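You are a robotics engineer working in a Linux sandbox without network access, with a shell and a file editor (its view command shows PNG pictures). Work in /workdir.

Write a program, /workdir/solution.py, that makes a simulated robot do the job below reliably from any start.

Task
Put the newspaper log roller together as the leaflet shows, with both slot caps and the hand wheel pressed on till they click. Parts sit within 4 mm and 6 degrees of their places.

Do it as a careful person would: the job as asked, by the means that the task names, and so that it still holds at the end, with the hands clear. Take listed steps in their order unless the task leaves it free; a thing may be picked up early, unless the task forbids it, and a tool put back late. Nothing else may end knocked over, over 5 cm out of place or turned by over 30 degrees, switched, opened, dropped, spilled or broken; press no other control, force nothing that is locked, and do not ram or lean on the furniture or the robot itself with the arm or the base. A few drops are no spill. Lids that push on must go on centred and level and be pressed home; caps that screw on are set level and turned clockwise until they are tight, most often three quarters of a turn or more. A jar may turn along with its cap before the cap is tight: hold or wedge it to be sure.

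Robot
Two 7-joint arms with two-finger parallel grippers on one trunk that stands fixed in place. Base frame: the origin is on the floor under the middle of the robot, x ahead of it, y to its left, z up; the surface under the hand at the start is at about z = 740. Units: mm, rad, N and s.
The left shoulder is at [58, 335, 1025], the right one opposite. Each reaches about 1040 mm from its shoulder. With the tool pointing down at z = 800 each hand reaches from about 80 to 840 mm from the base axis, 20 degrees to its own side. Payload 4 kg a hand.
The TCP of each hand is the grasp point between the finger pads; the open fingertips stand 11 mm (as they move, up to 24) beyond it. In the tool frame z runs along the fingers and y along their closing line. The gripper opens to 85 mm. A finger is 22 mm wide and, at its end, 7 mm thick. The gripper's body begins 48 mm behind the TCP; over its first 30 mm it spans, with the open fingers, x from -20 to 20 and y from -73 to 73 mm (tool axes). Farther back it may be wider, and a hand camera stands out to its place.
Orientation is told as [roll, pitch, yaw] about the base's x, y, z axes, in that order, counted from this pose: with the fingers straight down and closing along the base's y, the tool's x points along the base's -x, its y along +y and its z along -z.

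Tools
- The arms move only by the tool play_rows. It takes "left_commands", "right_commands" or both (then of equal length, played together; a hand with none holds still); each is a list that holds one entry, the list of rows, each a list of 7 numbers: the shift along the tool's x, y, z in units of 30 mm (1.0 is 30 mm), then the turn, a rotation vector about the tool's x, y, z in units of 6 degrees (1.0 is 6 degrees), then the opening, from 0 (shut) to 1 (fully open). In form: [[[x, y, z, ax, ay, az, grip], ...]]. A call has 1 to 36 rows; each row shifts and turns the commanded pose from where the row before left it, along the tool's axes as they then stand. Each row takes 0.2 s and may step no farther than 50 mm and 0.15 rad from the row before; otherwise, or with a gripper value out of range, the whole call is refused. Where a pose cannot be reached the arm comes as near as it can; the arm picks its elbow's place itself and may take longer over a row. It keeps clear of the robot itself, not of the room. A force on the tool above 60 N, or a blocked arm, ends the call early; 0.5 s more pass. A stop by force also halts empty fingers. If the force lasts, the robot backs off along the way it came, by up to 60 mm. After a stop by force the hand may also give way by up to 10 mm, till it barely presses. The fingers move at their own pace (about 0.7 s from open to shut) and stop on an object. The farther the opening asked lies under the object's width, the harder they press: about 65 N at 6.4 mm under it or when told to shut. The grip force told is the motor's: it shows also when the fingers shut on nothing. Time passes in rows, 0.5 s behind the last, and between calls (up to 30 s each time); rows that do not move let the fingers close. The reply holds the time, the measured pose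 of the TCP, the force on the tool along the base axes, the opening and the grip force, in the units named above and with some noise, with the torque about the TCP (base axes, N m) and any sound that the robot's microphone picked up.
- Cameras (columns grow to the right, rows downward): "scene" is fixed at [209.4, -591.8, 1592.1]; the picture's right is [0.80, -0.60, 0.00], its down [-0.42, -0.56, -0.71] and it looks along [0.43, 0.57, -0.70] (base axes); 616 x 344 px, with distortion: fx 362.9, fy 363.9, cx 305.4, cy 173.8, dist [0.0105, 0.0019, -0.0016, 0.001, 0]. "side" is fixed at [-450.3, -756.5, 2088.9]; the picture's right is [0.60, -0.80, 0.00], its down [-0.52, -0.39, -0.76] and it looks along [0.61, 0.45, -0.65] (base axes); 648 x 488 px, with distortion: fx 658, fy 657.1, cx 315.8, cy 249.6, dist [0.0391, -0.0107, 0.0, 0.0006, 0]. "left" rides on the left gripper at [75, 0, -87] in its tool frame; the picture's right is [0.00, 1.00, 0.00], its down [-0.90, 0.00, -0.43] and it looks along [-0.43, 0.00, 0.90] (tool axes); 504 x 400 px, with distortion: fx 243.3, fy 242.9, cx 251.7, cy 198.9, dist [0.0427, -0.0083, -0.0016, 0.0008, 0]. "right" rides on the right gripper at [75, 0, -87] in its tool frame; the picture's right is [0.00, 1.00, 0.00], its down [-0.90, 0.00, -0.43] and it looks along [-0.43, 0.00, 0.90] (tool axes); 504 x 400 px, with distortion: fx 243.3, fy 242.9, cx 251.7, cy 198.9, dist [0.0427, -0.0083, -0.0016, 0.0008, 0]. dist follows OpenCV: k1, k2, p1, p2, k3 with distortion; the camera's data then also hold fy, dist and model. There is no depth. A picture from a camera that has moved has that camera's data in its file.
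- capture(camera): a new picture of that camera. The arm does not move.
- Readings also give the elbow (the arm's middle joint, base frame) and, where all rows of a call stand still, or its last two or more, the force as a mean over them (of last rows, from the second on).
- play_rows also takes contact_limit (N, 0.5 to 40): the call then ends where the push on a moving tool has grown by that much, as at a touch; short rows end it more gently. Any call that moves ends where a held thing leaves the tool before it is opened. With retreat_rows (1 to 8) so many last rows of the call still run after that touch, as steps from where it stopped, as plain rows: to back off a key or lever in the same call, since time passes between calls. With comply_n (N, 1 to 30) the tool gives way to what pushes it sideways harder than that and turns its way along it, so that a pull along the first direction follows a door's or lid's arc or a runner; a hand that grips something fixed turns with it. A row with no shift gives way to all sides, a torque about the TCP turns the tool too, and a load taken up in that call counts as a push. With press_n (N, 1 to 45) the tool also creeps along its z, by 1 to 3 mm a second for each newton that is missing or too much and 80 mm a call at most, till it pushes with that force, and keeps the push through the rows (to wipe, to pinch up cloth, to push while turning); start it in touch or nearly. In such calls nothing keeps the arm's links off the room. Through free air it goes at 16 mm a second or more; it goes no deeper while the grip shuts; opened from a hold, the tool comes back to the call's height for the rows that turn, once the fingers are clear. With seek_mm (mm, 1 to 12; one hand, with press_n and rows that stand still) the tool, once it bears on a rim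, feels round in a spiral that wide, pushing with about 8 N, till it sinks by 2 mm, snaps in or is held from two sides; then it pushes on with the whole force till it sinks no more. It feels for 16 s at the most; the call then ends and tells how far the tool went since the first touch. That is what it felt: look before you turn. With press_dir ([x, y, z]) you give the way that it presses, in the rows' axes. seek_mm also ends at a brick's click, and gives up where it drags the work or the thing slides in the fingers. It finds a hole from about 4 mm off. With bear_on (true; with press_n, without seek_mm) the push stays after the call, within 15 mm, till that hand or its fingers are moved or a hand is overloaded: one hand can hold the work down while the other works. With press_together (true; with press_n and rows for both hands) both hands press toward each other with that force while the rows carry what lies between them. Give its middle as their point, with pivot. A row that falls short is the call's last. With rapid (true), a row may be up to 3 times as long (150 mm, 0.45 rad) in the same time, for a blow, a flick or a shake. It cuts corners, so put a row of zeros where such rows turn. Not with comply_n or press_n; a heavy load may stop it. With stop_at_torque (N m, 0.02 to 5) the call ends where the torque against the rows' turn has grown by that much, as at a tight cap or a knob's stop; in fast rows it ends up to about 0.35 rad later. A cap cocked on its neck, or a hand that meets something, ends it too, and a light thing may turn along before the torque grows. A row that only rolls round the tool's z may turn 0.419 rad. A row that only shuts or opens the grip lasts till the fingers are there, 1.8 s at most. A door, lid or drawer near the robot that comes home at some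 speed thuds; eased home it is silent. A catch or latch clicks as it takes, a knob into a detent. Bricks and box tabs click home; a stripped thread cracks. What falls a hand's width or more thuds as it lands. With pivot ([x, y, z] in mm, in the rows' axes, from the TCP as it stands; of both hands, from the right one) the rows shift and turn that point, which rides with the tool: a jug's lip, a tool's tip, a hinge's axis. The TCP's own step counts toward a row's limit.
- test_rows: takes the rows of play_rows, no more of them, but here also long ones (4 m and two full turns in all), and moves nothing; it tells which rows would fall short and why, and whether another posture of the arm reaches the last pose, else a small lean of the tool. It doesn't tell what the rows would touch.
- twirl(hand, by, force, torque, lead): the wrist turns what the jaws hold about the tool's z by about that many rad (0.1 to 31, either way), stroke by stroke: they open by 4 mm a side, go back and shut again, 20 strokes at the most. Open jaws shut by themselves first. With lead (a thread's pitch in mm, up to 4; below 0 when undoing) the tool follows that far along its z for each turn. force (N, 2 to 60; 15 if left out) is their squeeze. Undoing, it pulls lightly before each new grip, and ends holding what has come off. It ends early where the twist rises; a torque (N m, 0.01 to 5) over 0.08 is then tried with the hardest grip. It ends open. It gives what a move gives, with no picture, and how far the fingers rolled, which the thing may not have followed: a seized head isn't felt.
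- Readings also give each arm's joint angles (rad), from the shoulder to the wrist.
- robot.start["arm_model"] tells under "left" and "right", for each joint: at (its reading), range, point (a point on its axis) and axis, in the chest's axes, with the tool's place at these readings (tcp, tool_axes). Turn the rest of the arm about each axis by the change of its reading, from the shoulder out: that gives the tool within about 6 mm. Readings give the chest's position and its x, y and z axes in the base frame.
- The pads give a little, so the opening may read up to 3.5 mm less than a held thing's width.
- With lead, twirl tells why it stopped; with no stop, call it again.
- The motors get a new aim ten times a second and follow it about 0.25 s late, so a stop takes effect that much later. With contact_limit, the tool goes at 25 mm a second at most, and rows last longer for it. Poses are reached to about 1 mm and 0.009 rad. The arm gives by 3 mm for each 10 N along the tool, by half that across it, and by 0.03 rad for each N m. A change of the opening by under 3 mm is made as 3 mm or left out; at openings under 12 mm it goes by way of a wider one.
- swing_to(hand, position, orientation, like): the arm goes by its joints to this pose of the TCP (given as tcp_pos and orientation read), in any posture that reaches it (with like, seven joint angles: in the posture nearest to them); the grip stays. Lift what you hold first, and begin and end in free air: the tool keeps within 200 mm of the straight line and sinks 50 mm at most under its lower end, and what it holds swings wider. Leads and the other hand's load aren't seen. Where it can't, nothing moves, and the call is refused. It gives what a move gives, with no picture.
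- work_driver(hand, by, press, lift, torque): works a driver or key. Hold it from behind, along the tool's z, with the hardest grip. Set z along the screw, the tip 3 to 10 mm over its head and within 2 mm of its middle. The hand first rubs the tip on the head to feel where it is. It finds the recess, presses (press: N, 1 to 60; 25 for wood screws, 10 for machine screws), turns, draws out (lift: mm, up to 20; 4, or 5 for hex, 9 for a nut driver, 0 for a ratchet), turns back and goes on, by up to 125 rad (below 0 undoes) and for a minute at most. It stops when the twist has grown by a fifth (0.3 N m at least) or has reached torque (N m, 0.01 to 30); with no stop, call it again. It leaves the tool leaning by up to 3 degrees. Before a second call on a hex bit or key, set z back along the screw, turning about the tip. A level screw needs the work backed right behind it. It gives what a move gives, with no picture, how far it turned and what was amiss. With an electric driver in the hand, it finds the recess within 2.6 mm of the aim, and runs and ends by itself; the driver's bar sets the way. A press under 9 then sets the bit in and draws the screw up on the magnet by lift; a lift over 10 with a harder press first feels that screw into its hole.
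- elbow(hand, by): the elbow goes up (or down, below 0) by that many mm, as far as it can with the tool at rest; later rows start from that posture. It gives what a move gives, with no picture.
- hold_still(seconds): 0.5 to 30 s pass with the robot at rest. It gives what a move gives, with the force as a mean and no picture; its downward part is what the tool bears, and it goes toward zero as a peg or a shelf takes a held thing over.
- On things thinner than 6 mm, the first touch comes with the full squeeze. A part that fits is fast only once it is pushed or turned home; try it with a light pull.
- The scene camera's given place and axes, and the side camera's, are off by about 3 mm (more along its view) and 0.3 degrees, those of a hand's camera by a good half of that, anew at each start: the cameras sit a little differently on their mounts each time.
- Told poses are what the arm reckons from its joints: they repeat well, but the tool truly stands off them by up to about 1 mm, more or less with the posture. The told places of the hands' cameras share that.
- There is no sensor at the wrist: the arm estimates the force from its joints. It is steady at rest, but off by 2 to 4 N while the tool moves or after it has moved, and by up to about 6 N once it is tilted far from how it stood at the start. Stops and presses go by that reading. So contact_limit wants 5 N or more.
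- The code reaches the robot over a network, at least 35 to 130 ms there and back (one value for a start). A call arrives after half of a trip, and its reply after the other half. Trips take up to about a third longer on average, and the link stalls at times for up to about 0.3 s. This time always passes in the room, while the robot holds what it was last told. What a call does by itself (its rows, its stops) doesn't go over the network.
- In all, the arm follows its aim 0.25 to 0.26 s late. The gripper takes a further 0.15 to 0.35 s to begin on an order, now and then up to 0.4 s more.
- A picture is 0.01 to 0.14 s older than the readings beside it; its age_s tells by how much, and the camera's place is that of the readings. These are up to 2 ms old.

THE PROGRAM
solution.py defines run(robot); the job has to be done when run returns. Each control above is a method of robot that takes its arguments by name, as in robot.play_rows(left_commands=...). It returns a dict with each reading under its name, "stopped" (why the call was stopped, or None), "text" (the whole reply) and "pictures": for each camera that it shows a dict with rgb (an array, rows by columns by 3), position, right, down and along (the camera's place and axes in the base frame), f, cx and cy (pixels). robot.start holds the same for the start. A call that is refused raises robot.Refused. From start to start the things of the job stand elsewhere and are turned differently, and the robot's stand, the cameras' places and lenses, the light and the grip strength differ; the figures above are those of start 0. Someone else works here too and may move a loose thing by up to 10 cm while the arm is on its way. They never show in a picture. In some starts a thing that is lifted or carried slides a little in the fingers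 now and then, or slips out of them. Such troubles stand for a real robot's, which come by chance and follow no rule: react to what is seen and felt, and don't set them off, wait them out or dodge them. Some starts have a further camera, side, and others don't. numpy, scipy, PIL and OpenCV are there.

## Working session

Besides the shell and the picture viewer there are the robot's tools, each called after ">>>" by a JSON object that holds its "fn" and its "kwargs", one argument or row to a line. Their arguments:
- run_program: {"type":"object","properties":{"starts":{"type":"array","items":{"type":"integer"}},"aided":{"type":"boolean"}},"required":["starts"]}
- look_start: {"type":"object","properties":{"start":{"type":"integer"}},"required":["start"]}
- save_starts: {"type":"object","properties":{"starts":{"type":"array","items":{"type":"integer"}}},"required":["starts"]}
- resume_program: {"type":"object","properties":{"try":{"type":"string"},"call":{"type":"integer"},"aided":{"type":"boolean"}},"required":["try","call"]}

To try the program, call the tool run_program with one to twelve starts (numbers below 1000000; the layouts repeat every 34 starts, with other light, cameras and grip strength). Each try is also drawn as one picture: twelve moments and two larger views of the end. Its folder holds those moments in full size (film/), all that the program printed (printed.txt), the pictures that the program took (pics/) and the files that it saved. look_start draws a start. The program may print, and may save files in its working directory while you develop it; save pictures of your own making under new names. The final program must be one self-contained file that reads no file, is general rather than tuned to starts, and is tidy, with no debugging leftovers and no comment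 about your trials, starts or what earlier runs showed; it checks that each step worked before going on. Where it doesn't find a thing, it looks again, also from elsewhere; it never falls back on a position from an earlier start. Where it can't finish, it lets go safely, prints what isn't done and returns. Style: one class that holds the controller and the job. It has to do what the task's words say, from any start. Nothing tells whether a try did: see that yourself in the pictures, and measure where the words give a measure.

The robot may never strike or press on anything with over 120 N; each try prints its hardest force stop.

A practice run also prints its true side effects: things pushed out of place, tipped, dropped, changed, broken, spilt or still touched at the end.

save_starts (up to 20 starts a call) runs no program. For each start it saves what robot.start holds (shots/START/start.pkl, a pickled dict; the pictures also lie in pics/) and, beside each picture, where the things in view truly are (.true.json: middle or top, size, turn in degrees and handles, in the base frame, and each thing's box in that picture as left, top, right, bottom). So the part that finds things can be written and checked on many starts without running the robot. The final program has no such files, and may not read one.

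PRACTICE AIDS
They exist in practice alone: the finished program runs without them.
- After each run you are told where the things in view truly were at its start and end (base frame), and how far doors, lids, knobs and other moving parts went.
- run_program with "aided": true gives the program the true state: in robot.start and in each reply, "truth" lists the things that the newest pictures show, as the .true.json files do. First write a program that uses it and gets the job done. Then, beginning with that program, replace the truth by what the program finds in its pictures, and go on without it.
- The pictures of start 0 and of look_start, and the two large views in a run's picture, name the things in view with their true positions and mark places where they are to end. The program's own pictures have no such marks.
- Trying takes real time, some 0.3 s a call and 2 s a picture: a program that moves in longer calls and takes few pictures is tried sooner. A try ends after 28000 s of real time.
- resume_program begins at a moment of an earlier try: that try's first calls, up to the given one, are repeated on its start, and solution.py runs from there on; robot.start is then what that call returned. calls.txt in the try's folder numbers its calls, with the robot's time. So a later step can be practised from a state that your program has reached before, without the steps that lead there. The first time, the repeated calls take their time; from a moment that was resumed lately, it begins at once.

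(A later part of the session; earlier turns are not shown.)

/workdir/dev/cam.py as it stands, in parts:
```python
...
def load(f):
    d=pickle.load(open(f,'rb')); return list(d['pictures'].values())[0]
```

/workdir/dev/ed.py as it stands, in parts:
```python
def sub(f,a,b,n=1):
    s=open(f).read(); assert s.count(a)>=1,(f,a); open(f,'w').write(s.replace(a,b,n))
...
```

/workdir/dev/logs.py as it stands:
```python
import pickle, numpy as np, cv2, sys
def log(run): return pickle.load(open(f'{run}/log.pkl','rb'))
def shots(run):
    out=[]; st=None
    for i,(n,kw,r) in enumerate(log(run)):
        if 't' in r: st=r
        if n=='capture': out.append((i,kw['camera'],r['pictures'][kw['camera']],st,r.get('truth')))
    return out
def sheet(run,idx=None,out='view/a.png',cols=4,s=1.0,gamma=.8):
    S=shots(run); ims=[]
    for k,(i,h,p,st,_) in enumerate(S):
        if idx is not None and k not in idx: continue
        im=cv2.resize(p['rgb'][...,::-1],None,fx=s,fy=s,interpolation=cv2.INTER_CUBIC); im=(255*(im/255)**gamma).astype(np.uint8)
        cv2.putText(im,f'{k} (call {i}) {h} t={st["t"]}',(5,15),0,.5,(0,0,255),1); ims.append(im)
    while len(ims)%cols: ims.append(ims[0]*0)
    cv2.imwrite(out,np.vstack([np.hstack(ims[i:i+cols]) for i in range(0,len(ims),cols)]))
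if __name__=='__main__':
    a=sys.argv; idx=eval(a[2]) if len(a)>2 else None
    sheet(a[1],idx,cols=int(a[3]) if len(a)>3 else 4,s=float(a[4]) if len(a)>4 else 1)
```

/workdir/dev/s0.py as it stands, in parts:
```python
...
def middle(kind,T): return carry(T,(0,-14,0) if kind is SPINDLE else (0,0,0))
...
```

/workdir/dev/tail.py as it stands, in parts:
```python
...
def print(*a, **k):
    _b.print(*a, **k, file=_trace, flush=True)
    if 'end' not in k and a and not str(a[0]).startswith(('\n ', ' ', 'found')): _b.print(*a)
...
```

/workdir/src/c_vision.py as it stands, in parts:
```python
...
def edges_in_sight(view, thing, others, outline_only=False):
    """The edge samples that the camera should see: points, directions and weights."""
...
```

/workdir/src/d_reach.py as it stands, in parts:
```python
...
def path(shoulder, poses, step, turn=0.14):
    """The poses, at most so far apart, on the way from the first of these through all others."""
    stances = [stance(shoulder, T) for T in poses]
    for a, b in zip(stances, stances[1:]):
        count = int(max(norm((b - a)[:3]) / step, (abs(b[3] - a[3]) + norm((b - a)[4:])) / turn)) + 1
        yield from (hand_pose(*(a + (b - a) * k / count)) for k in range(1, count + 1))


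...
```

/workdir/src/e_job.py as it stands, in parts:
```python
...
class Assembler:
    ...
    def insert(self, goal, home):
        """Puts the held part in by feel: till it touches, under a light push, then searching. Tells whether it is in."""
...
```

```bash
cd /workdir && cat src/e_job.py
```

```text
# The controller and the job

# Where each hand's camera looks over the table: its place, its yaw and its outward tilt in degrees.
SURVEY = dict(right=[(600, -280, 1150, 180, 12), (770, -300, 1150, 180, 15), (690, -60, 1180, 180, 40),
                     (650, 0, 1150, 180, 12), (650, -20, 1040, 250, 12)],
              left=[(560, 430, 1150, 180, 12), (770, 430, 1150, 180, 18), (740, 170, 1150, 180, 28),
                    (570, 110, 1150, 180, 12), (650, 100, 1040, 110, 12)])
SURVEY_SHIFTS = [(0, 0, 0), (-70, 40, 20), (-30, -50, 30)]
PARKED = dict(left=hand_pose(330, 480, 1060, 3.5), right=hand_pose(330, -480, 1060, 2.8))


class Assembler:
    """Drives the two arms, keeps a model of the table, and works through the leaflet."""

    def __init__(self, robot):
        self.robot, self.state = robot, robot.start
        self.shoulders = {hand: np.array([58, side * 335, 1025.0]) for hand, side in zip(HANDS, (1, -1))}
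        self.aims = {hand: self.tool(hand) for hand in HANDS}
        self.openings = dict.fromkeys(HANDS, OPEN)
        self.mounts = dict.fromkeys(HANDS, SAME)
        self.survey_shifts = cycle(SURVEY_SHIFTS)
        self.grasps = {step.kind.name: [grasps(step.kind, hold) for hold in step.kind.grips] for step in STEPS}
        self.machine, self.scenery, self.loose = [], [], []
        self.fallen = {}
        self.hand = self.held = None
        self.clicked = False

    # Moving

    def tool(self, hand=None):
        hand = hand or self.hand
        T = pose(self.state[f'{hand}_tcp_pos'])
        T[:3, :3] = Rotation.from_euler('xyz', self.state[f'{hand}_orientation']).as_matrix()
        return T @ DOWN

    def reading(self, name):
        return self.state[f'{self.hand}_{name}']

    def play(self, changes, **options):
        """Plays these changes of the tool's pose as rows; returns why they were stopped, if they were."""
        rows = [[*(T[:3, 3] / 30).tolist(), *(turn_of(T) / np.radians(6)).tolist(), self.openings[self.hand] / OPEN]
                for T in changes]
        for first in range(0, len(rows), 36):
            self.state = self.robot.play_rows(**{f'{self.hand}_commands': [rows[first:first + 36]]}, **options)
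            self.clicked |= any(word in str(self.state.get('heard')) for word in ('snap', 'click'))
            if self.state['stopped']:
                break
        return self.state['stopped']

    def move(self, *targets, step=40, **options):
        """Moves the tool through these poses; returns why it was stopped, if it was."""
        start = self.aims[self.hand]
        poses = [start, *path(self.shoulders[self.hand], [start, *targets], step)]
        stopped = self.play([inv(a) @ b for a, b in zip(poses, poses[1:])], **options)
        self.aims[self.hand] = self.tool() if stopped else targets[-1]
        return stopped

    def go(self, *targets, **options):
        """Moves through free air, and makes sure that the hand has arrived with its load."""
        distance = apart(self.aims[self.hand], targets[-1])[0]
        stopped = self.move(*targets, **options)
        miss = apart(self.tool(), targets[-1])[0]
        if distance > 40 or miss > 1.5:
            self.aims[self.hand] = self.tool()
        self.check_load()
        if stopped or miss > 20:
            raise RuntimeError(f'the {self.hand} hand did not arrive ({stopped})')

    def jaws(self, opening):
        self.openings[self.hand] = min(opening, OPEN)
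        self.play([SAME, SAME])

    def holding(self):
        return abs(self.reading('grip_width') - self.held.hold.width) < 4 and self.reading('grip_force') > 8

    def check_load(self):
        if self.held and not self.holding():
            raise RuntimeError(f'the {self.held.kind.name} has left the fingers')

    def things(self, but=None):
        loose = [part for part in self.loose if part is not but]
        return self.machine + self.scenery + loose + rests_of(loose)

    def travel(self, target):
        """Goes to this pose, or as far above it as clears everything. A load is carried low."""
        shoulder, start, things = self.shoulders[self.hand], self.aims[self.hand], self.things()
        points = hand_points(round(self.reading('grip_width')))
        route, level = [start, *path(shoulder, [start, target], 25)], max(start[2, 3], target[2, 3])
        if self.held:
            load = carry(self.held.in_hand, self.held.shape.points[::3])
            route = route_for(shoulder, start, target, load[::4], things)
            points, level = np.vstack([points, load]), min(start[2, 3], target[2, 3])

        def at(T, height):
            return within_reach(shoulder, shifted(T, UP * (height - T[2, 3])))

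        def clear_height(T, lowest):
            for height in np.arange(lowest, TABLE + 600, 10):
                if reaches(shoulder, tool := at(T, height)) and clearance(points, [tool], things) > 24:
                    return height
            return lowest

        levels = [start[2, 3], *[level] * (len(route) - 2), target[2, 3]]
        heights = np.array([clear_height(T, lowest) for T, lowest in zip(route, levels)])
        if self.held:
            heights[-1] = levels[-1]
        rows_apart = np.abs(np.subtract.outer(*[np.arange(len(route))] * 2))
        smooth = (heights - (25 if self.held else 0) * np.maximum(rows_apart - 1, 0)).max(1)
        self.go(*(at(T, height) for T, height in zip(route, smooth)), at(target, heights[-1]))

    def unwind(self):
        """Turns both wrists away from the ends of their travel."""
        for self.hand, side in (('right', 1), ('left', -1)):
            self.play([pose(turn=UP * side * self.reading('joint angles')[6] / 16)] * 8)
            self.aims[self.hand] = self.tool()

    def use(self, hand):
        """Makes this hand the working one, after the other has gone out of the way."""
        if self.hand not in (None, hand):
            self.travel(PARKED[self.hand])
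        self.hand = hand

    # Looking

    def look(self):
        picture = self.robot.capture(camera=self.hand)['pictures'][self.hand]
        return view_of(picture, self.hand, self.tool(), self.reading('grip_width'), self.mounts[self.hand])

    def close_up(self, spot, yaw, distance):
        self.travel(within_reach(self.shoulders[self.hand], hand_pose(*spot, yaw)) @ pose((distance / 5, 0, -distance)))
        return self.look()

    def survey(self):
        """Pictures of the whole table from both hands, each time from other places."""
        views, shift = [], next(self.survey_shifts)
        for hand in ('right', 'left'):
            self.use(hand)
            for *place, yaw, tilt in SURVEY[hand]:
                T = turned(2, yaw) @ turned(1, tilt) @ DOWN
                T = shifted(T, np.add(place, shift) - carry(T, CAMERA))
                (self.travel if self.machine else self.go)(T)
                views.append(self.look())
        return views

    def take_stock(self):
        """Finds the base, the leaflet's stand and the parts, and calibrates the cameras."""
        self.unwind()
        for _ in SURVEY_SHIFTS:
            views = self.survey()
            if base := find(BASE, views, []):
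                self.mounts = calibrate(views, base)
                self.machine = [base]
                self.scenery = list(filter(None, [find(LEAFLET, views, self.machine)]))
                return self.find_parts(views)
        raise RuntimeError('the base is not to be seen')

    def find_parts(self, views):
        """Makes sure of the parts that are not yet on the machine, and looks for those that are missing."""
        self.loose = list(filter(None, [self.found_again(part, views) for part in self.loose]))
        wanted = [step.kind for step in STEPS[len(self.machine) - 1:]]
        for kind in (TROUGH, CHEEK, WHEEL, ROLLER, SPINDLE, BOARD, CAP):
            for _ in range(sum(k is kind for k in wanted) - sum(part.kind is kind for part in self.loose)):
                hints = [thing_at(kind, roller.T @ pose((x, 0, -5)) @ twin, kind.lies[0]) for roller in self.loose
                         if kind is SPINDLE and roller.kind is ROLLER for x in (-56, 56) for twin in HALF_TURN]
                found = None if kind.name in self.fallen else find(kind, views, self.things(), hints)
                self.loose += filter(None, [found or self.find_fallen(kind, views)])
        print('found', [(t.kind.name[-5:], t.T[:3, 3].round().tolist(), t.way and [w is t.way for w in t.kind.lies].index(True), round(float(t.score), 2)) for t in self.loose]) #dbg

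    def found_again(self, part, views):
        """The part as these views show it, if it lies about where it did."""
        seen = best_of([thing_at(part.kind, part.T, part.way)], views, self.things(but=part))
        return seen if seen.score > SURE else None

    def find_fallen(self, kind, views):
        """Finds a part that may lie anyhow, and looks at it closely from four sides."""
        things = self.things()

        def search(pictures, hints):
            best = find(kind, pictures, things, hints, kind.lies)
            return best if best and best.score > 0.6 else better(best, hunt(kind, pictures, things))

        part = search(views, [thing_at(kind, T, way) for T, way in self.fallen.get(kind.name, [])])
        if part is None:
            return None
        middle = carry(part.T, kind.shape.centre)
        self.use(min(HANDS, key=lambda hand: norm(middle - self.shoulders[hand])))
        self.loose.append(part)
        yaw = arm_state(self.shoulders[self.hand], pose(middle) @ DOWN)[1]
        close = [self.close_up(middle, yaw + twist, 60 + kind.shape.radius) for twist in (-2.3, -0.8, 0.8, 2.3)]
        self.loose.pop()
        return right_way_up(search(close, [thing_at(kind, part.T, part.way)]) or part, close)

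    def remeasure(self, part, views):
        """Measures a loose part afresh; tells whether a plan made for it still holds."""
        seen = self.found_again(part, views)
        if seen is None or evidence(seen, views[-1:], self.things(but=part) + rests_of([seen])).score < LIKELY:
            raise RuntimeError(f'the {part.kind.name} is no longer where it was')
        print('   seen', round(seen.score, 2), round(evidence(seen, views[-1:], self.things(but=part) + rests_of([seen])).score, 2), np.round(mismatch(part.kind, seen.T, part.T), 1), end='') #dbg
        off, part.T = apart(seen.T, part.T), seen.T
        return np.less(off, 8).all()

    def measure_load(self):
        """Measures the held part in the fingers; returns the shift of the machine that this picture shows."""
        view, held, others = self.look(), self.held, self.scenery + self.loose
        seen = in_fingers(view, held, others)
        held.in_hand = inv(self.tool()) @ seen.T
        base = as_seen(view, self.machine, others + [seen])[0].T
        slide = held.in_hand @ inv(held.gripped[0]) #dbg
        print('\n   load', slide[:3, 3].round(1), np.degrees(turn_of(slide)).round(1), round(seen.score, 2), 'drift', (base - self.machine[0].T)[:3, 3].round(1), end='') #dbg
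        return base @ inv(self.machine[0].T)

    def sits_right(self, part):
        """Looks whether the part that was put on the machine last lies where it belongs."""
        view, others = self.close_up(part.T[:3, 3], stance(self.shoulders[self.hand], self.tool())[3], 90), self.scenery + self.loose
        *_, seen = machine = as_seen(view, self.machine, others)
        wanted = seen.T
        fit([(view, seen)], [freedom([seen], None, 2, 2)], machine + others, 6)
        print('   sits', np.round(mismatch(part.kind, seen.T, wanted), 1), round(evidence(seen, [view], machine + others).score, 2), round(evidence(seen, [view], machine + others).seen, 2)) #dbg
        return in_place(seen, wanted) and evidence(seen, [view], machine + others).score > SURE

    # Picking and placing

    def plan_for(self, parts, goal, openings):
        options = [plan for part in parts for plan in plans(self.shoulders, self.grasps[part.kind.name], part, goal)]
        return easiest(options, self.things(), openings)

    def stopovers(self, part):
        """The ways to set a part down on a free spot of the table that both it and the machine are near to."""
        spots = box(range(380, 640, 20), range(-500, 520, 20), (TABLE + 4,))
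        room = np.minimum(gap(walls_of(self.things(but=part)), spots) - part.shape.radius, 90)
        spot = spots[np.argmax(room - norm(spots - part.T[:3, 3], axis=1) / 8)] - UP * 4
        for way, yaw in product([way for way in part.kind.lies if not way.rest], range(0, 360, 30)):
            yield goal_for(part.kind, pose(spot) @ turned(2, yaw) @ way.T, depth=10, lie=way)

    def choose(self, goal):
        """The easiest plan that brings a part to this goal, or else to a stopover where it can be gripped anew."""
        parts = [part for part in self.loose if part.kind is goal.kind]
        if not parts:
            raise RuntimeError(f'the {goal.kind.name} is not to be seen')
        if goal.kind.name in self.fallen:
            parts = [part for part in parts if part.way is not goal.kind.lies[0]][:1] or parts
        options, openings = [], {}
        if plan := self.plan_for(parts, goal, openings):
            return plan
        for stopover in self.stopovers(parts[0]):
            if first := self.plan_for(parts[:1], stopover, openings):
                second = self.plan_for([thing_at(goal.kind, stopover.T, stopover.lie)], goal, openings)
                options.append((first.cost + (second.cost if second else 50 + apart(stopover.lie.T, SAME)[1]), first))
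        if not options:
            raise RuntimeError(f'there is no way to take the {goal.kind.name} up')
        return min(options, key=lambda option: option[0])[1]

    def pick(self, plan):
        """Takes the part up; returns False if it turns out to lie otherwise than planned for."""
        part = plan.part
        print('\n ', round(self.state['t']), part.kind.name, plan.hand, round(plan.cost, 1), plan.hold.width, plan.opening, plan.grasp[:3, 3].round(0), plan.grasp[:3, 2].round(2), len(plan.gripped), 'STOPOVER' * bool(plan.goal.lie)) #dbg
        self.use(plan.hand)
        self.travel(shifted(part.T @ plan.take, UP * 70))
        self.jaws(plan.opening)
        views = [self.look()]
        if not self.remeasure(part, views):
            return False
        self.go(shifted(part.T @ plan.take, UP * 25), part.T @ plan.take, step=10, contact_limit=12)
        if not self.remeasure(part, views + [self.look()]):
            self.draw_off()
            return False
        self.go(part.T @ plan.take, step=5)
        self.jaws(plan.hold.shut)
        self.loose = [thing for thing in self.loose if thing is not part]
        self.scenery += rests_of([part])
        self.held = Data(kind=part.kind, shape=part.shape, hold=plan.hold, gripped=plan.gripped, in_hand=plan.gripped[0],
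                         doubtful=not part.way, origin=self.aims[self.hand], spots=[(part.T, part.way), (plan.goal.T, plan.goal.lie)])
        self.check_load()
        self.go(shifted(self.aims[self.hand], UP * 25), step=9)
        return True

    def line_up(self, plan):
        """Brings the held part before its goal; returns the tool's pose with the part at home."""
        goal, drift = plan.goal, SAME
        before = -goal.way * (goal.depth + 7)

        def home():
            return drift @ goal.T @ plan.twin @ inv(self.held.in_hand)

        self.travel(shifted(home(), before + UP * 25))
        drift = self.measure_load()
        self.go(shifted(home(), before), step=10)
        for _ in range(3):
            drift = self.measure_load()
            off = apart(self.tool(), shifted(home(), before))
            self.go(shifted(home(), before), step=10)
            if np.less(off, (1.5, 1)).all():
                break
        return home()

    def insert(self, goal, home):
        """Puts the held part in by feel: till it touches, under a light push, then searching. Tells whether it is in."""
        way = goal.way

        def inside():
            return (home - self.tool())[:3, 3] @ way - goal.let_go < min((goal.depth - goal.let_go) / 2, 7)

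        self.move(shifted(home, way * (-goal.let_go or 10)), step=3, contact_limit=8)
        print('\n   inserted', bool(self.state['stopped']), (self.tool() - home)[:3, 3].round(1), self.reading('wrist_force'), self.state.get('heard')) #dbg
        for rows, search in ((6, {}), (2, dict(seek_mm=4))):
            self.check_load()
            if not inside() and not goal.lie:
                stopped = self.play([SAME] * rows, press_n=10, press_dir=(home[:3, :3].T @ way).tolist(), **search)
                self.aims[self.hand] = shifted(self.tool(), way * (0 if stopped else 5))
                print('   sought' if search else '   pushed', (self.tool() - home)[:3, 3].round(1), self.reading('wrist_force'), self.state.get('heard'), (self.state['stopped'] or '')[30:70]) #dbg
        self.check_load()
        return inside() or bool(goal.lie)

    def press_home(self, way):
        """Presses the held part on, a little harder each time; tells whether it has clicked."""
        for lead, force in ((0, 22), (0, 31), (0, 40), (8, 40)):
            if not self.clicked:
                if lead:
                    self.move(shifted(self.aims[self.hand], way * lead), step=3)
                self.move(shifted(self.aims[self.hand], way * 52), step=1.5, contact_limit=force)
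                print('   pressed', force, self.tool()[:3, 3].round(1), self.reading('wrist_force'), self.state.get('heard'), bool(self.state['stopped'])) #dbg
        return self.clicked

    def straighten(self, goal, home):
        """Draws back what the pressing has pushed aside: the cheeks have some play in their sockets."""
        def beyond():
            return (self.tool() - home)[:3, 3] @ goal.way

        self.move(shifted(home, goal.way * min(beyond(), -goal.let_go or np.inf)), step=3)
        for _ in range(5 if goal.kind is WHEEL else 0):
            print('   beyond', round(beyond(), 1), self.reading('wrist_force')) #dbg
            if beyond() < 0.7:
                break
            self.move(shifted(self.aims[self.hand], -goal.way * np.clip(beyond(), 1.5, 3)), step=1.5)
        print('   eased', (self.tool() - home)[:3, 3].round(1), self.reading('wrist_force')) #dbg

    def place(self, plan):
        goal, self.clicked = plan.goal, False
        for _ in range(3):
            home = self.line_up(plan)
            if self.insert(goal, home) and (not goal.click or self.press_home(goal.way)):
                break
            self.go(shifted(self.tool(), -goal.way * (goal.depth + 12)), step=5)
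            self.held.doubtful = True
        else:
            raise RuntimeError(f'the {goal.kind.name} does not go home')
        if goal.click or goal.let_go:
            self.straighten(goal, home)
        part = thing_at(goal.kind, goal.T, goal.lie)
        (self.loose if goal.lie else self.machine).append(part)
        self.release()
        if not (goal.lie or goal.click or self.sits_right(part)):
            self.machine.pop()
            self.fallen[goal.kind.name] = [(goal.T, None)]
            raise RuntimeError(f'the {goal.kind.name} does not sit right')

    def draw_off(self):
        """Lifts the hand clear of what lies between its fingers, and opens them wide."""
        for rise, step in ((25, 9), (45, 40)):
            if self.aims[self.hand][2, 3] < TABLE + 250:
                self.go(within_reach(self.shoulders[self.hand], shifted(self.aims[self.hand], UP * rise)), step=step)
        self.jaws(OPEN)

    def release(self):
        self.jaws(self.reading('grip_width') + 5)
        self.held = None
        self.draw_off()

    def let_go(self):
        """Frees the hand; what it still holds goes back to where it was taken from."""
        held = self.held
        if held:
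            self.fallen[held.kind.name] = held.spots
            if self.holding():
                self.travel(shifted(held.origin, UP * 35))
                self.move(shifted(held.origin, UP * 20), shifted(held.origin, UP * -3), step=4, contact_limit=8)
        self.release()

    def recover(self, goal):
        """Lets go and looks where everything is now. A part may have dropped right into its place."""
        self.let_go()
        self.find_parts(self.survey())
        for part in self.loose:
            if part.kind is goal.kind and not goal.click and in_place(part, goal.T):
                self.loose = [thing for thing in self.loose if thing is not part]
                self.machine.append(thing_at(goal.kind, goal.T))

    def fit_part(self, step):
        """Brings a part to its place, and starts afresh from a new look whenever something goes wrong."""
        base, done, lost = self.machine[0].T, len(self.machine), False
        goal = Data(**{**vars(step), 'T': base @ step.T, 'way': base[:3, :3] @ step.way})
        for _ in range(16):
            try:
                if lost:
                    self.recover(goal)
                    lost = False
                elif self.pick(plan := self.choose(goal)):
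                    self.place(plan)
            except RuntimeError as trouble:
                print(f'{trouble}; looking again')
                print(' TROUBLE', self.state['t'], self.state['stopped'], self.state.get('heard'), self.reading('grip_width'), len(self.robot.log)) #dbg
                lost = True
            if len(self.machine) > done:
                return
        raise RuntimeError(f'the {step.kind.name} could not be fitted')

    def stand_down(self):
        """Leaves both hands empty and clear of everything."""
        try:
            self.let_go()
            self.travel(PARKED[self.hand])
        except (RuntimeError, self.robot.Refused):
            self.jaws(OPEN)
            self.move(shifted(self.tool(), UP * 100), contact_limit=20)

    def run(self):
        try:
            self.take_stock()
            for step in STEPS:
                self.fit_part(step)
            print('The log roller is put together.')
        except Exception as trouble:
            import traceback; print(' ' + traceback.format_exc()) #dbg
            left = [step.kind.name for step in STEPS[max(len(self.machine) - 1, 0):]]
            print(f'Stopped: {trouble}. Not fitted: {", ".join(left)}.')
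        self.let_go() #dbg
        for x, y, yaw, tilt in ((-60, 0, 180, 20), (-20, -100, 180, 15), (-20, 100, 180, 15), (0, -150, 270, 5)): #dbg
            T = turned(2, yaw) @ turned(1, tilt) @ DOWN #dbg
            self.travel(within_reach(self.shoulders[self.hand], shifted(T, self.machine[0].T[:3, 3] + (x, y, 310) - carry(T, CAMERA)))) #dbg
            self.look() #dbg
        self.stand_down()


def run(robot):
    Assembler(robot).run()
```

```bash
cd /workdir && for f in ed build tail bl mk_load ev; do echo "## $f"; cat dev/$f.py; done
```

```text
## ed
def sub(f,a,b,n=1):
    s=open(f).read(); assert s.count(a)>=1,(f,a); open(f,'w').write(s.replace(a,b,n))
def between(f,a,b,new):
    s=open(f).read(); i=s.index(a); j=s.index(b,i) if b else len(s); open(f,'w').write(s[:i]+new+s[j:])
A,B,C,D,J=[f'/workdir/src/{n}.py' for n in('a_geo','b_parts','c_vision','d_reach','e_job')]
## build
import sys,glob
s=''.join(open(f).read() for f in sorted(glob.glob('/workdir/src/*.py')))
if 'final' in sys.argv: s=''.join(l for l in s.splitlines(True) if '#dbg' not in l)
else:
    drop=next((a[5:] for a in sys.argv if a.startswith('drop=')),'{}'); seed=next((a[5:] for a in sys.argv if a.startswith('seed=')),'0')
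    if drop[0]!='{': drop=str(dict.fromkeys('trough cheek spindle roller cap board wheel'.split(),float(drop)))
    s+=f'\n_DROP={drop}; _SEED={seed}\n'+open('/workdir/dev/tail.py').read()
open('/workdir/solution.py','w').write(s)
## tail


# ---- development recorder (not part of the final program)
import pickle as _pickle, time as _time, builtins as _b
_trace = open('trace.txt', 'w')
def print(*a, **k):
    _b.print(*a, **k, file=_trace, flush=True)
    if 'end' not in k and a and not str(a[0]).startswith(('\n ', ' ', 'found')): _b.print(*a)
class _Recorder:
    def __init__(s, robot):
        s._r = robot; s.start = robot.start; s.Refused = robot.Refused; s.log = [('start', {}, robot.start)]
    def __getattr__(s, name):
        def call(**kw):
            r = getattr(s._r, name)(**kw); s.log.append((name, kw, r)); return r
        return call

_snaps = []
_look = Assembler.look
def _light(t):
    if t is None: return None
    d = dict(T=getattr(t, 'T', None))
    if t.kind.name != 'rest': d.update(kind=t.kind.name, way=None if getattr(t, 'way', None) is None else [w is t.way for w in t.kind.lies].index(True))
    else: d.update(rest=[k.name for k in (CHEEK, SPINDLE, ROLLER, WHEEL) if k.lies[0].rest is t.kind][0])
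    if hasattr(t, 'gripped'): d.update(gripped=t.gripped, in_hand=t.in_hand, hold=[g is t.hold for g in t.kind.grips].index(True))
    return d
def _hooked(self, *a, **k):
    import sys
    v = _look(self, *a, **k)
    _snaps.append(dict(call=len(self.robot.log) - 1, by=sys._getframe(1).f_code.co_name, hand=self.hand, mounts=dict(self.mounts), held=_light(self.held),
                       machine=[_light(t) for t in self.machine], scenery=[_light(t) for t in self.scenery], loose=[_light(t) for t in self.loose], fallen=dict(self.fallen)))
    return v
Assembler.look = _hooked
_travel = Assembler.travel
def _dropping(self, target):
    # practice only: lets a share of the loads fall on the way
    if not (self.held and _DROP) or getattr(self.held, 'tested', 0): return _travel(self, target)
    self.held.tested = 1
    if not hasattr(self, '_rng'): self._rng = np.random.default_rng(int(abs(self.robot.start['left_tcp_pos'][0] * 1000 + self.robot.start['right_tcp_pos'][1] * 10)) + _SEED); self._dropped = {}
    n = len(self.machine)
    if self._dropped.get(n) or self._rng.random() > _DROP.get(self.held.kind.name.split()[1], 0): return _travel(self, target)
    self._dropped[n] = 1; play = self.play; width = self.held.hold.width
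    def broken(changes, **k):
        at = int(self._rng.uniform(0, len(changes))); start = max(0, at - 8)
        if start: play(changes[:start])
        rows = [[*(T[:3, 3] / 30).tolist(), *(turn_of(T) / np.radians(6)).tolist(), (self.openings[self.hand] if i < at - 1 else width + 14) / OPEN] for i, T in list(enumerate(changes))[start:at + 5]]
        self.state = self.robot.play_rows(**{f'{self.hand}_commands': [rows]})
        print(' DROPPED', self.held.kind.name, at, len(changes), self.tool()[:3, 3].round()); return 'dropped'
    self.play = broken
    try: _travel(self, target)
    finally: del self.play
Assembler.travel = _dropping
_run = run
def run(robot):
    global _rec
    _rec = rec = _Recorder(robot); t0 = _time.process_time()
    try: _run(rec)
    finally:
        _pickle.dump(rec.log, open('log.pkl', 'wb')); _pickle.dump(_snaps, open('snap.pkl', 'wb')); print('cpu', round(_time.process_time() - t0, 1), 'calls', len(rec.log), 'pictures', sum(n == 'capture' for n, _, _ in rec.log))
## bl
# benchmark of the in-hand measurement
from s0 import *
from multiprocessing import Pool
DATA=pickle.load(open('/tmp/loads.pkl','rb'))
def item(d):
    v=view_of(d['pic'],d['hand'],d['tool'],d['width'],d['mounts'][d['hand']]); v.rgb=d['pic']['rgb']
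    held=heavy(d['held']); held.doubtful=False
    return v,held,[heavy(x) for x in d['machine']],[heavy(x) for x in d['scenery']+d['loose']]
def one(i):
    d=DATA[i]; v,held,machine,o=item(d); t0=time.time()
    p=in_fingers(v,held,o); dt=time.time()-t0; m=as_seen(v,machine,o+[p]); k=held.kind; c=np.array(d['true']['centre'])
    drift=m[0].T@inv(machine[0].T); goal=STEPS[len(machine)-1].T[:3,3]
    e=(middle(k,p.T)-carry(m[0].T,goal))-(c-d['base']-goal)
    nominal=middle(k,d['tool']@held.gripped[0])
    return dict(i=i,kind=k.name,run=d['run'],call=d['call'],e=e,own=middle(k,p.T)-c,true_slide=d['tool'][:3,:3].T@(c-nominal),tilt=d['true']['tilt'],dt=dt,est_tilt=np.degrees(np.arccos(min(1,abs(p.T[2,2])))),score=p.score)
if __name__=='__main__':
    want=sys.argv[1] if len(sys.argv)>1 else ''
    with Pool(2) as P: R=P.map(one,[i for i,d in enumerate(DATA) if want in d['held']['kind']])
    pickle.dump(R,open('/tmp/bl.pkl','wb'))
    for k in KINDS:
        Q=[r for r in R if r['kind']==k]
        if not Q: continue
        ok=[r for r in Q if r['tilt']<3 or 87<r['tilt']<93]; E=np.array([r['e'] for r in ok]); O=np.array([r['own'] for r in ok]); S=np.array([r['true_slide'] for r in ok]); ax=[0,2] if 'wheel' in k else [0,1]
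        print(f"{k[-7:]} n{len(ok)} rel {E.mean(0)}+-{E.std(0)} own {O.mean(0)}+-{O.std(0)} slide {np.median(S,0)}+-{S.std(0)} >1.5:{(np.abs(E[:,ax]).max(1)>1.5).mean():.2f} {np.mean([r['dt'] for r in Q]):.2f}s")
        bad=[r for r in Q if np.abs(r['e'][ax]).max()>2.5 or np.abs(r['e']).max()>3.5]
        print('     ',len(bad),' '.join(f"{r['i']}={r['run']}:{r['e'].round().astype(int).tolist()}".replace(' ','')+(f"t{r['tilt']}/{r['est_tilt']:.0f}" if 2<r['tilt']<87 else '') for r in bad[:14]))
## mk_load
# collects the measure_load pictures of aided runs with the true pose into one file
from s0 import *
out=[]
for r in sorted(r for a in sys.argv[1:] for r in glob.glob(f'runs/{a}*')):
    L=log(r); S=pickle.load(open(r+'/snap.pkl','rb')); p=S[-1]['machine'][0]['T'][:3,3]; b=np.array([round((p[0]-640)/50)*50+640,round(p[1]/50)*50,740.])
    for d in S:
        if d['by']!='measure_load' or 'hold' not in d['held']: continue
        h=d['hand']; x=L[d['call']][2]; st=next(y[2] for y in L[d['call']::-1] if 't' in y[2]); T=tool_of(st,h)
        c=[t for t in x.get('truth') or [] if t['name']==d['held']['kind']]
        if not c: continue
        t=min(c,key=lambda t:norm(t['centre']-T[:3,3]))
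        if norm(t['centre']-T[:3,3])>120: continue
        out.append(dict(d,run=r[5:8]+'_'+r.split('start')[1],pic=x['pictures'][h],tool=T,width=st[h+'_grip_width'],true=t,base=b))
pickle.dump(out,open('/tmp/loads.pkl','wb')); print(len(out))
## ev
# end state of aided runs: error of each part from its place
import sys,glob,pickle,numpy as np,re
PL=[('water trough',(0,0,32)),('side cheek',(0,-112,78)),('side cheek',(0,112,78)),('winding spindle',(0,-14,80)),('pressure roller',(0,0,107)),('slot cap',(0,-112,136)),('slot cap',(0,112,136)),('feed board',(-60,0,69)),('hand wheel',(0,-151,80))]
for r in sorted((r for a in sys.argv[1:] for r in glob.glob(f'runs/{a}*')),key=lambda r:(r[:8],int(r.split('start')[1]))):
    try: L=pickle.load(open(r+'/log.pkl','rb')); S=pickle.load(open(r+'/snap.pkl','rb'))
    except Exception as e: print(r,e); continue
    p=S[-1]['machine'][0]['T'][:3,3]; b=np.array([round((p[0]-640)/50)*50+640,round(p[1]/50)*50,740.])
    tr=[t for s in S[-4:] for t in L[s['call']][2].get('truth') or []]
    out=[]; worst=0
    for n,pl in PL:
        c=[t for t in tr if t['name']==n]
        if not c: out.append(n[-5:]+' ?'); continue
        t=min(c,key=lambda t:np.linalg.norm(t['centre']-b-pl)); e=t['centre']-b-pl; worst=max(worst,np.linalg.norm(e))
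        if np.linalg.norm(e)>1.1 or t['tilt']>2 and n not in('winding spindle','pressure roller','hand wheel'): out.append(f"{n.split()[1]} {e.astype(int).tolist()}"+(f" t{t['tilt']}" if t['tilt']>1 else ''))
    T=open(r+'/trace.txt').read(); t=[x[2]['t'] for x in L if 't' in x[2]][-1]
    print(r[5:],f't={t:.0f} worst={worst:.1f}',*out,'| seeks',T.count('sought'),'pushes',T.count('pushed'),'troubles',T.count('TROUBLE'),'STOPPED' if 'Stopped' in T else '')
```

```bash
cd /workdir && cp -r src /tmp/src_v4
cat dev/s0.py; time python3 dev/bl.py
```

```text
# snapshots of a run, as objects
import sys,time,glob; sys.path.insert(0,'dev')
from logs import *
exec(''.join(open(f'src/{n}.py').read() for n in ('a_geo','b_parts','c_vision','d_reach','e_job')))
np.set_printoptions(suppress=True,precision=1,linewidth=200)
KINDS={k.name:k for k in (TROUGH,CHEEK,WHEEL,ROLLER,SPINDLE,BOARD,CAP,BASE,LEAFLET)}
def tool_of(st,h):
    T=pose(st[h+'_tcp_pos']); T[:3,:3]=Rotation.from_euler('xyz',st[h+'_orientation']).as_matrix(); return T@DOWN
def heavy(d):
    if d is None: return None
    if 'rest' in d: return thing_at(KINDS[d['rest']].lies[0].rest,d['T'])
    k=KINDS[d['kind']]
    if 'gripped' in d: return Data(kind=k,shape=k.shape,hold=k.grips[d['hold']],gripped=d['gripped'],in_hand=d['in_hand'])
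    return thing_at(k,d['T'],None if d['way'] is None else k.lies[d['way']])
def snaps(run,keep=lambda d:True):
    L=log(run)
    for n,d in enumerate(pickle.load(open(run+'/snap.pkl','rb'))):
        d['n']=n
        if not keep(d): continue
        h=d['hand']; r=L[d['call']][2]; st=next(x[2] for x in L[d['call']::-1] if 't' in x[2]); p=r['pictures'][h]
        v=view_of(p,h,tool_of(st,h),st[h+'_grip_width'],d['mounts'][h]); v.rgb=p['rgb']
        yield Data(run=run,n=n,call=d['call'],by=d['by'],hand=h,view=v,tool=v.gripper.T,st=st,truth=r.get('truth') or [],held=heavy(d['held']),mounts=d['mounts'],fallen=d.get('fallen'),**{k:[heavy(x) for x in d[k]] for k in('machine','scenery','loose')})
def middle(kind,T): return carry(T,(0,-14,0) if kind is SPINDLE else (0,0,0))
def true_of(s,kind,T):
    c=[t for t in s.truth if t['name']==kind.name]
    return min(c,key=lambda t:norm(t['centre']-middle(kind,T))) if c else None
def true_base(s): 
    p=s.machine[0].T[:3,3]; return np.array([round((p[0]-640)/50)*50+640,round(p[1]/50)*50,740.])
def draw(v,things,s=2,others=None,gamma=.8,at=None,size=100):
    im=cv2.resize(v.rgb[...,::-1],None,fx=s,fy=s,interpolation=cv2.INTER_CUBIC); im=(255*(im/255)**gamma).astype(np.uint8)
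    for t in things:
        P,_,_=edges_in_sight(v,t,things if others is None else others)
        if len(P):
            for u in project(v,P): cv2.circle(im,tuple(np.round(((u+.5)*s-.5)*16).astype(int)),12,(0,0,255),-1,cv2.LINE_AA,4)
    if at is not None:
        x,y=(project(v,np.array([at],float))[0]*s).astype(int); r=size*s; im=np.pad(im,((r,r),(r,r),(0,0)))[max(y,0):max(y,0)+2*r,max(x,0):max(x,0)+2*r]
        im=np.pad(im,((0,2*r-im.shape[0]),(0,2*r-im.shape[1]),(0,0)))
    return np.ascontiguousarray(im)
def label(im,t): cv2.putText(im,t,(4,14),0,.45,(0,255,255),1); return im
def tile(ims,cols,out='view/a.png'):
    ims=list(ims)
    while len(ims)%cols: ims.append(ims[0]*0)
    cv2.imwrite(out,np.vstack([np.hstack(ims[i:i+cols]) for i in range(0,len(ims),cols)]))
def recalibrated(run,keep):
    """snapshots with the present calibration code applied"""
    S=list(snaps(run,lambda d:d['n']<10 or keep(d))); vs=[s.view for s in S[:10]]; old=S[-1].machine[0].T; base=thing_at(BASE,old,BASE.lies[0])
    fit([(v,base) for v in vs],[lying(base)],[],10); M=calibrate(vs,base)
    for s in S[10:]:
        s.view.T=s.view.T@inv(s.mounts[s.hand])@M[s.hand]; s.mounts=M
        for t,st in zip(s.machine,[Data(T=SAME)]+STEPS): t.T=base.T@st.T
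    return S[10:]
 trough n33 rel [-0.2 -0.2  1.6]+-[0.8 1.1 1.4] own [ 0.1 -0.3  1.1]+-[0.8 1.5 1.3] slide [-0.9  0.1  0.6]+-[1.1 0.6 1.8] >1.5:0.15 0.45s
      7 0=019_10:[1,-3,-1] 63=019_11:[3,1,7] 140=020_15:[0,2,6]t12/8 141=020_15:[0,1,4]t5/4 142=020_15:[0,1,6]t4/5 161=020_16:[0,-4,1] 268=020_21:[-1,-3,2]
e cheek n67 rel [ 0.2 -0.3  0.7]+-[1.8 0.7 2.5] own [-0.   0.1  0.4]+-[2.1 1.  2.7] slide [-0.5  0.2  0.4]+-[2.1 0.7 4.4] >1.5:0.24 0.23s
      15 112=020_14:[2,0,4] 184=020_17:[3,0,-4] 189=020_17:[4,-1,2] 211=020_18:[-5,3,1]t7/1 212=020_18:[-2,1,-15] 213=020_18:[-7,2,-2] 214=020_18:[-8,0,-3] 216=020_18:[3,1,2] 297=020_22:[1,-1,4] 299=020_22:[11,-1,0]t9/0 300=020_22:[9,-1,-4]t11/1 301=020_22:[14,-1,-4]t16/1 302=020_22:[14,-2,-3]t16/1 303=020_22:[13,-1,-3]t15/0
d wheel n21 rel [ 0.1 -0.4  0.5]+-[0.5 0.8 0.7] own [0.3 0.5 0.5]+-[0.4 0.8 0.4] slide [0.3 0.1 0.1]+-[0.6 0.3 0.3] >1.5:0.05 0.20s
      0 
 roller n25 rel [ 0.1 -0.7  1. ]+-[0.4 0.7 0.6] own [-0.   0.3  0.9]+-[0.7 0.9 0.6] slide [-0.7  0.2  0.6]+-[0.6 0.3 0.3] >1.5:0.12 0.26s
      2 15=019_10:[0,0,5] 16=019_10:[-1,-1,4]
spindle n30 rel [-0.1 -3.4  0.6]+-[0.5 5.3 0.9] own [-0.5 -3.6  0.7]+-[0.8 5.  0.8] slide [-0.1 -0.2  0.7]+-[5.9 0.4 2.3] >1.5:0.37 0.28s
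      8 7=019_10:[0,-15,1] 8=019_10:[0,-15,2] 9=019_10:[-1,-13,1] 10=019_10:[0,-14,1] 11=019_10:[0,-13,3] 12=019_10:[0,-13,1] 13=019_10:[0,-3,0] 14=019_10:[1,-3,1]
d board n15 rel [ 0.2  0.  -0.5]+-[0.4 0.5 0.6] own [ 0.3  0.1 -0.4]+-[0.6 1.1 0.8] slide [-0.6  0.3  0.4]+-[1.4 0.3 0.5] >1.5:0.00 0.36s
      1 284=020_21:[-1,3,2]t4/0
lot cap n45 rel [-0.7 -0.2 -1.1]+-[0.8 0.6 1.2] own [-0.5  0.  -1.1]+-[1.2 0.8 1.3] slide [-0.3 -0.1  0.3]+-[0.9 0.7 0.6] >1.5:0.22 0.16s
      5 29=019_10:[-1,0,-5] 59=019_10:[-2,0,-4] 177=020_16:[-2,-1,-4]t4/5 197=020_17:[-1,-1,-4] 198=020_17:[-2,-1,-6]
real	1m37.877s
user	3m9.081s
sys	0m3.773s
```

```bash
cd /workdir && python3 - <<'E'
import sys; sys.path.insert(0,'dev')
from ed import *
sub('dev/bl.py',"return dict(i=i,","P=edges_in_sight(v,p,o)[0]\n    return dict(i=i,tool=d['tool'],eye=v.T[:3,3],mid=P.mean(0) if len(P) else p.T[:3,3],shift=middle(k,p.T)-nominal,drift=(m[0].T-machine[0].T)[:3,3],bt=m[0].T[:3,3]-d['base'],b0=machine[0].T[:3,3]-d['base'],")
E
python3 dev/bl.py >/dev/null; cat > /tmp/pp.py <<'E'
import pickle,numpy as np
np.set_printoptions(suppress=True,precision=2,linewidth=200)
R=pickle.load(open('/tmp/bl.pkl','rb'))
def post(r,sx,sup,sdown,st):
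    ray=r['mid']-r['eye']; ray/=np.linalg.norm(ray); y=r['tool'][:3,1]; ray=ray-y*(ray@y)
    t=np.linspace(-8,8,161); S=r['shift']+t[:,None]*ray
    c=(S[:,:2]**2).sum(1)/sx**2+np.where(S[:,2]>0,(S[:,2]/sup)**2,np.minimum((S[:,2]/sup)**2,sdown))+(t/st)**2
    return r['e']+t[c.argmin()]*ray
for par in [(1,1,3,.01),(1,1,3,1),(1,1,3,2),(1,1,3,4),(.7,1,2,2),(1.2,.7,5,2)]:
    print(par)
    for k in ('trough','cheek','wheel','roller','spindle','board','cap'):
        Q=[r for r in R if k in r['kind'] and (r['tilt']<3 or 87<r['tilt']<93) and not 7<=r['i']<=14]
        E=np.array([post(r,*par) for r in Q]); ax=[0,2] if k=='wheel' else [0,1]
        print('  ',k,E.mean(0),E.std(0),'>1.5',round((np.abs(E[:,ax]).max(1)>1.5).mean(),2),'>2.2',[r['i'] for r,e in zip(Q,E) if np.abs(e[ax]).max()>2.2])
print('base as seen',np.mean([r['bt'] for r in R],0),np.std([r['bt'] for r in R],0),'survey',np.mean([r['b0'] for r in R],0),np.std([r['b0'] for r in R],0))
E
python3 /tmp/pp.py
```

```text
(1, 1, 3, 0.01)
   trough [-0.2  -0.22  1.57] [0.77 1.09 1.41] >1.5 0.15 >2.2 [0, 63, 161, 268, 288]
   cheek [ 0.18 -0.31  0.68] [1.75 0.7  2.47] >1.5 0.24 >2.2 [112, 184, 189, 207, 213, 214, 216]
   wheel [ 0.07 -0.37  0.52] [0.53 0.76 0.69] >1.5 0.05 >2.2 []
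   roller [ 0.11 -0.66  1.01] [0.37 0.7  0.59] >1.5 0.12 >2.2 [79, 170]
   spindle [-0.19 -0.61  0.37] [0.49 0.78 0.82] >1.5 0.14 >2.2 []
   board [ 0.22  0.04 -0.49] [0.4  0.46 0.57] >1.5 0.0 >2.2 []
   cap [-0.66 -0.22 -1.06] [0.81 0.64 1.22] >1.5 0.22 >2.2 []
(1, 1, 3, 1)
   trough [-0.2  -0.15  1.36] [0.77 1.04 1.48] >1.5 0.15 >2.2 [0, 63, 161, 268]
   cheek [ 0.13 -0.31  0.48] [1.73 0.7  2.4 ] >1.5 0.22 >2.2 [112, 184, 189, 207, 213, 214, 216]
   wheel [ 0.07 -0.51  0.25] [0.53 0.78 0.63] >1.5 0.0 >2.2 []
   roller [ 0.1  -0.67  0.97] [0.37 0.69 0.47] >1.5 0.12 >2.2 [79, 170]
   spindle [-0.18 -0.57  0.31] [0.51 0.66 0.88] >1.5 0.09 >2.2 []
   board [ 0.22  0.03 -0.38] [0.4  0.45 0.73] >1.5 0.0 >2.2 []
   cap [-0.44 -0.22 -0.63] [0.72 0.65 1.22] >1.5 0.13 >2.2 []
(1, 1, 3, 2)
   trough [-0.2  -0.19  1.43] [0.77 1.07 1.57] >1.5 0.18 >2.2 [0, 63, 161, 268]
   cheek [ 0.14 -0.31  0.54] [1.64 0.71 2.54] >1.5 0.21 >2.2 [112, 184, 189, 207, 213, 214, 216]
   wheel [ 0.07 -0.59  0.08] [0.53 0.82 0.64] >1.5 0.0 >2.2 []
   roller [ 0.09 -0.67  0.95] [0.37 0.7  0.45] >1.5 0.12 >2.2 [79, 170]
   spindle [-0.17 -0.52  0.23] [0.52 0.58 1.01] >1.5 0.09 >2.2 []
   board [ 0.22  0.05 -0.36] [0.4  0.52 0.93] >1.5 0.0 >2.2 []
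   cap [-0.27 -0.23 -0.28] [0.74 0.65 1.22] >1.5 0.09 >2.2 []
(1, 1, 3, 4)
   trough [-0.2  -0.24  1.54] [0.77 1.09 1.89] >1.5 0.21 >2.2 [0, 63, 161, 268]
   cheek [ 0.2  -0.31  0.81] [1.7  0.71 3.3 ] >1.5 0.22 >2.2 [184, 185, 187, 189, 207, 212, 213, 214]
   wheel [ 0.07 -0.63  0.  ] [0.53 0.83 0.63] >1.5 0.0 >2.2 []
   roller [ 0.09 -0.68  0.94] [0.37 0.7  0.46] >1.5 0.12 >2.2 [79, 170]
   spindle [-0.16 -0.48  0.17] [0.53 0.55 1.13] >1.5 0.05 >2.2 []
   board [ 0.22  0.08 -0.37] [0.4  0.59 1.1 ] >1.5 0.0 >2.2 []
   cap [-0.07 -0.23  0.22] [0.86 0.66 1.14] >1.5 0.16 >2.2 [199]
(0.7, 1, 2, 2)
   trough [-0.2  -0.17  1.28] [0.77 0.97 1.83] >1.5 0.12 >2.2 [0, 63, 161, 268]
   cheek [ 0.16 -0.31  0.59] [1.64 0.71 2.72] >1.5 0.22 >2.2 [112, 184, 189, 207, 213, 214]
   wheel [ 0.07 -0.63  0.02] [0.53 0.84 0.64] >1.5 0.0 >2.2 []
   roller [ 0.08 -0.66  0.95] [0.37 0.67 0.69] >1.5 0.12 >2.2 [79, 170]
   spindle [-0.13 -0.38 -0.01] [0.57 0.49 1.05] >1.5 0.0 >2.2 []
   board [ 0.22  0.22 -0.65] [0.4  0.61 1.27] >1.5 0.0 >2.2 []
   cap [-0.25 -0.23 -0.23] [0.71 0.66 1.09] >1.5 0.09 >2.2 []
(1.2, 0.7, 5, 2)
   trough [-0.2  -0.23  1.53] [0.77 1.15 1.75] >1.5 0.21 >2.2 [0, 63, 161, 268]
   cheek [ 0.14 -0.32  0.55] [1.63 0.7  2.56] >1.5 0.21 >2.2 [112, 184, 189, 207, 213, 214, 216]
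   wheel [ 0.07 -0.58  0.09] [0.53 0.8  0.63] >1.5 0.0 >2.2 []
   roller [ 0.1  -0.71  0.88] [0.37 0.72 0.42] >1.5 0.12 >2.2 [79, 170]
   spindle [-0.21 -0.63  0.42] [0.53 0.72 1.16] >1.5 0.14 >2.2 []
   board [ 0.22  0.   -0.27] [0.4  0.53 0.89] >1.5 0.0 >2.2 []
   cap [-0.19 -0.22 -0.1 ] [0.84 0.65 1.36] >1.5 0.13 >2.2 []
base as seen [ 0.19  0.29 -0.14] [1.13 1.06 0.76] survey [0.41 0.47 0.  ] [0.76 0.69 0.  ]
```

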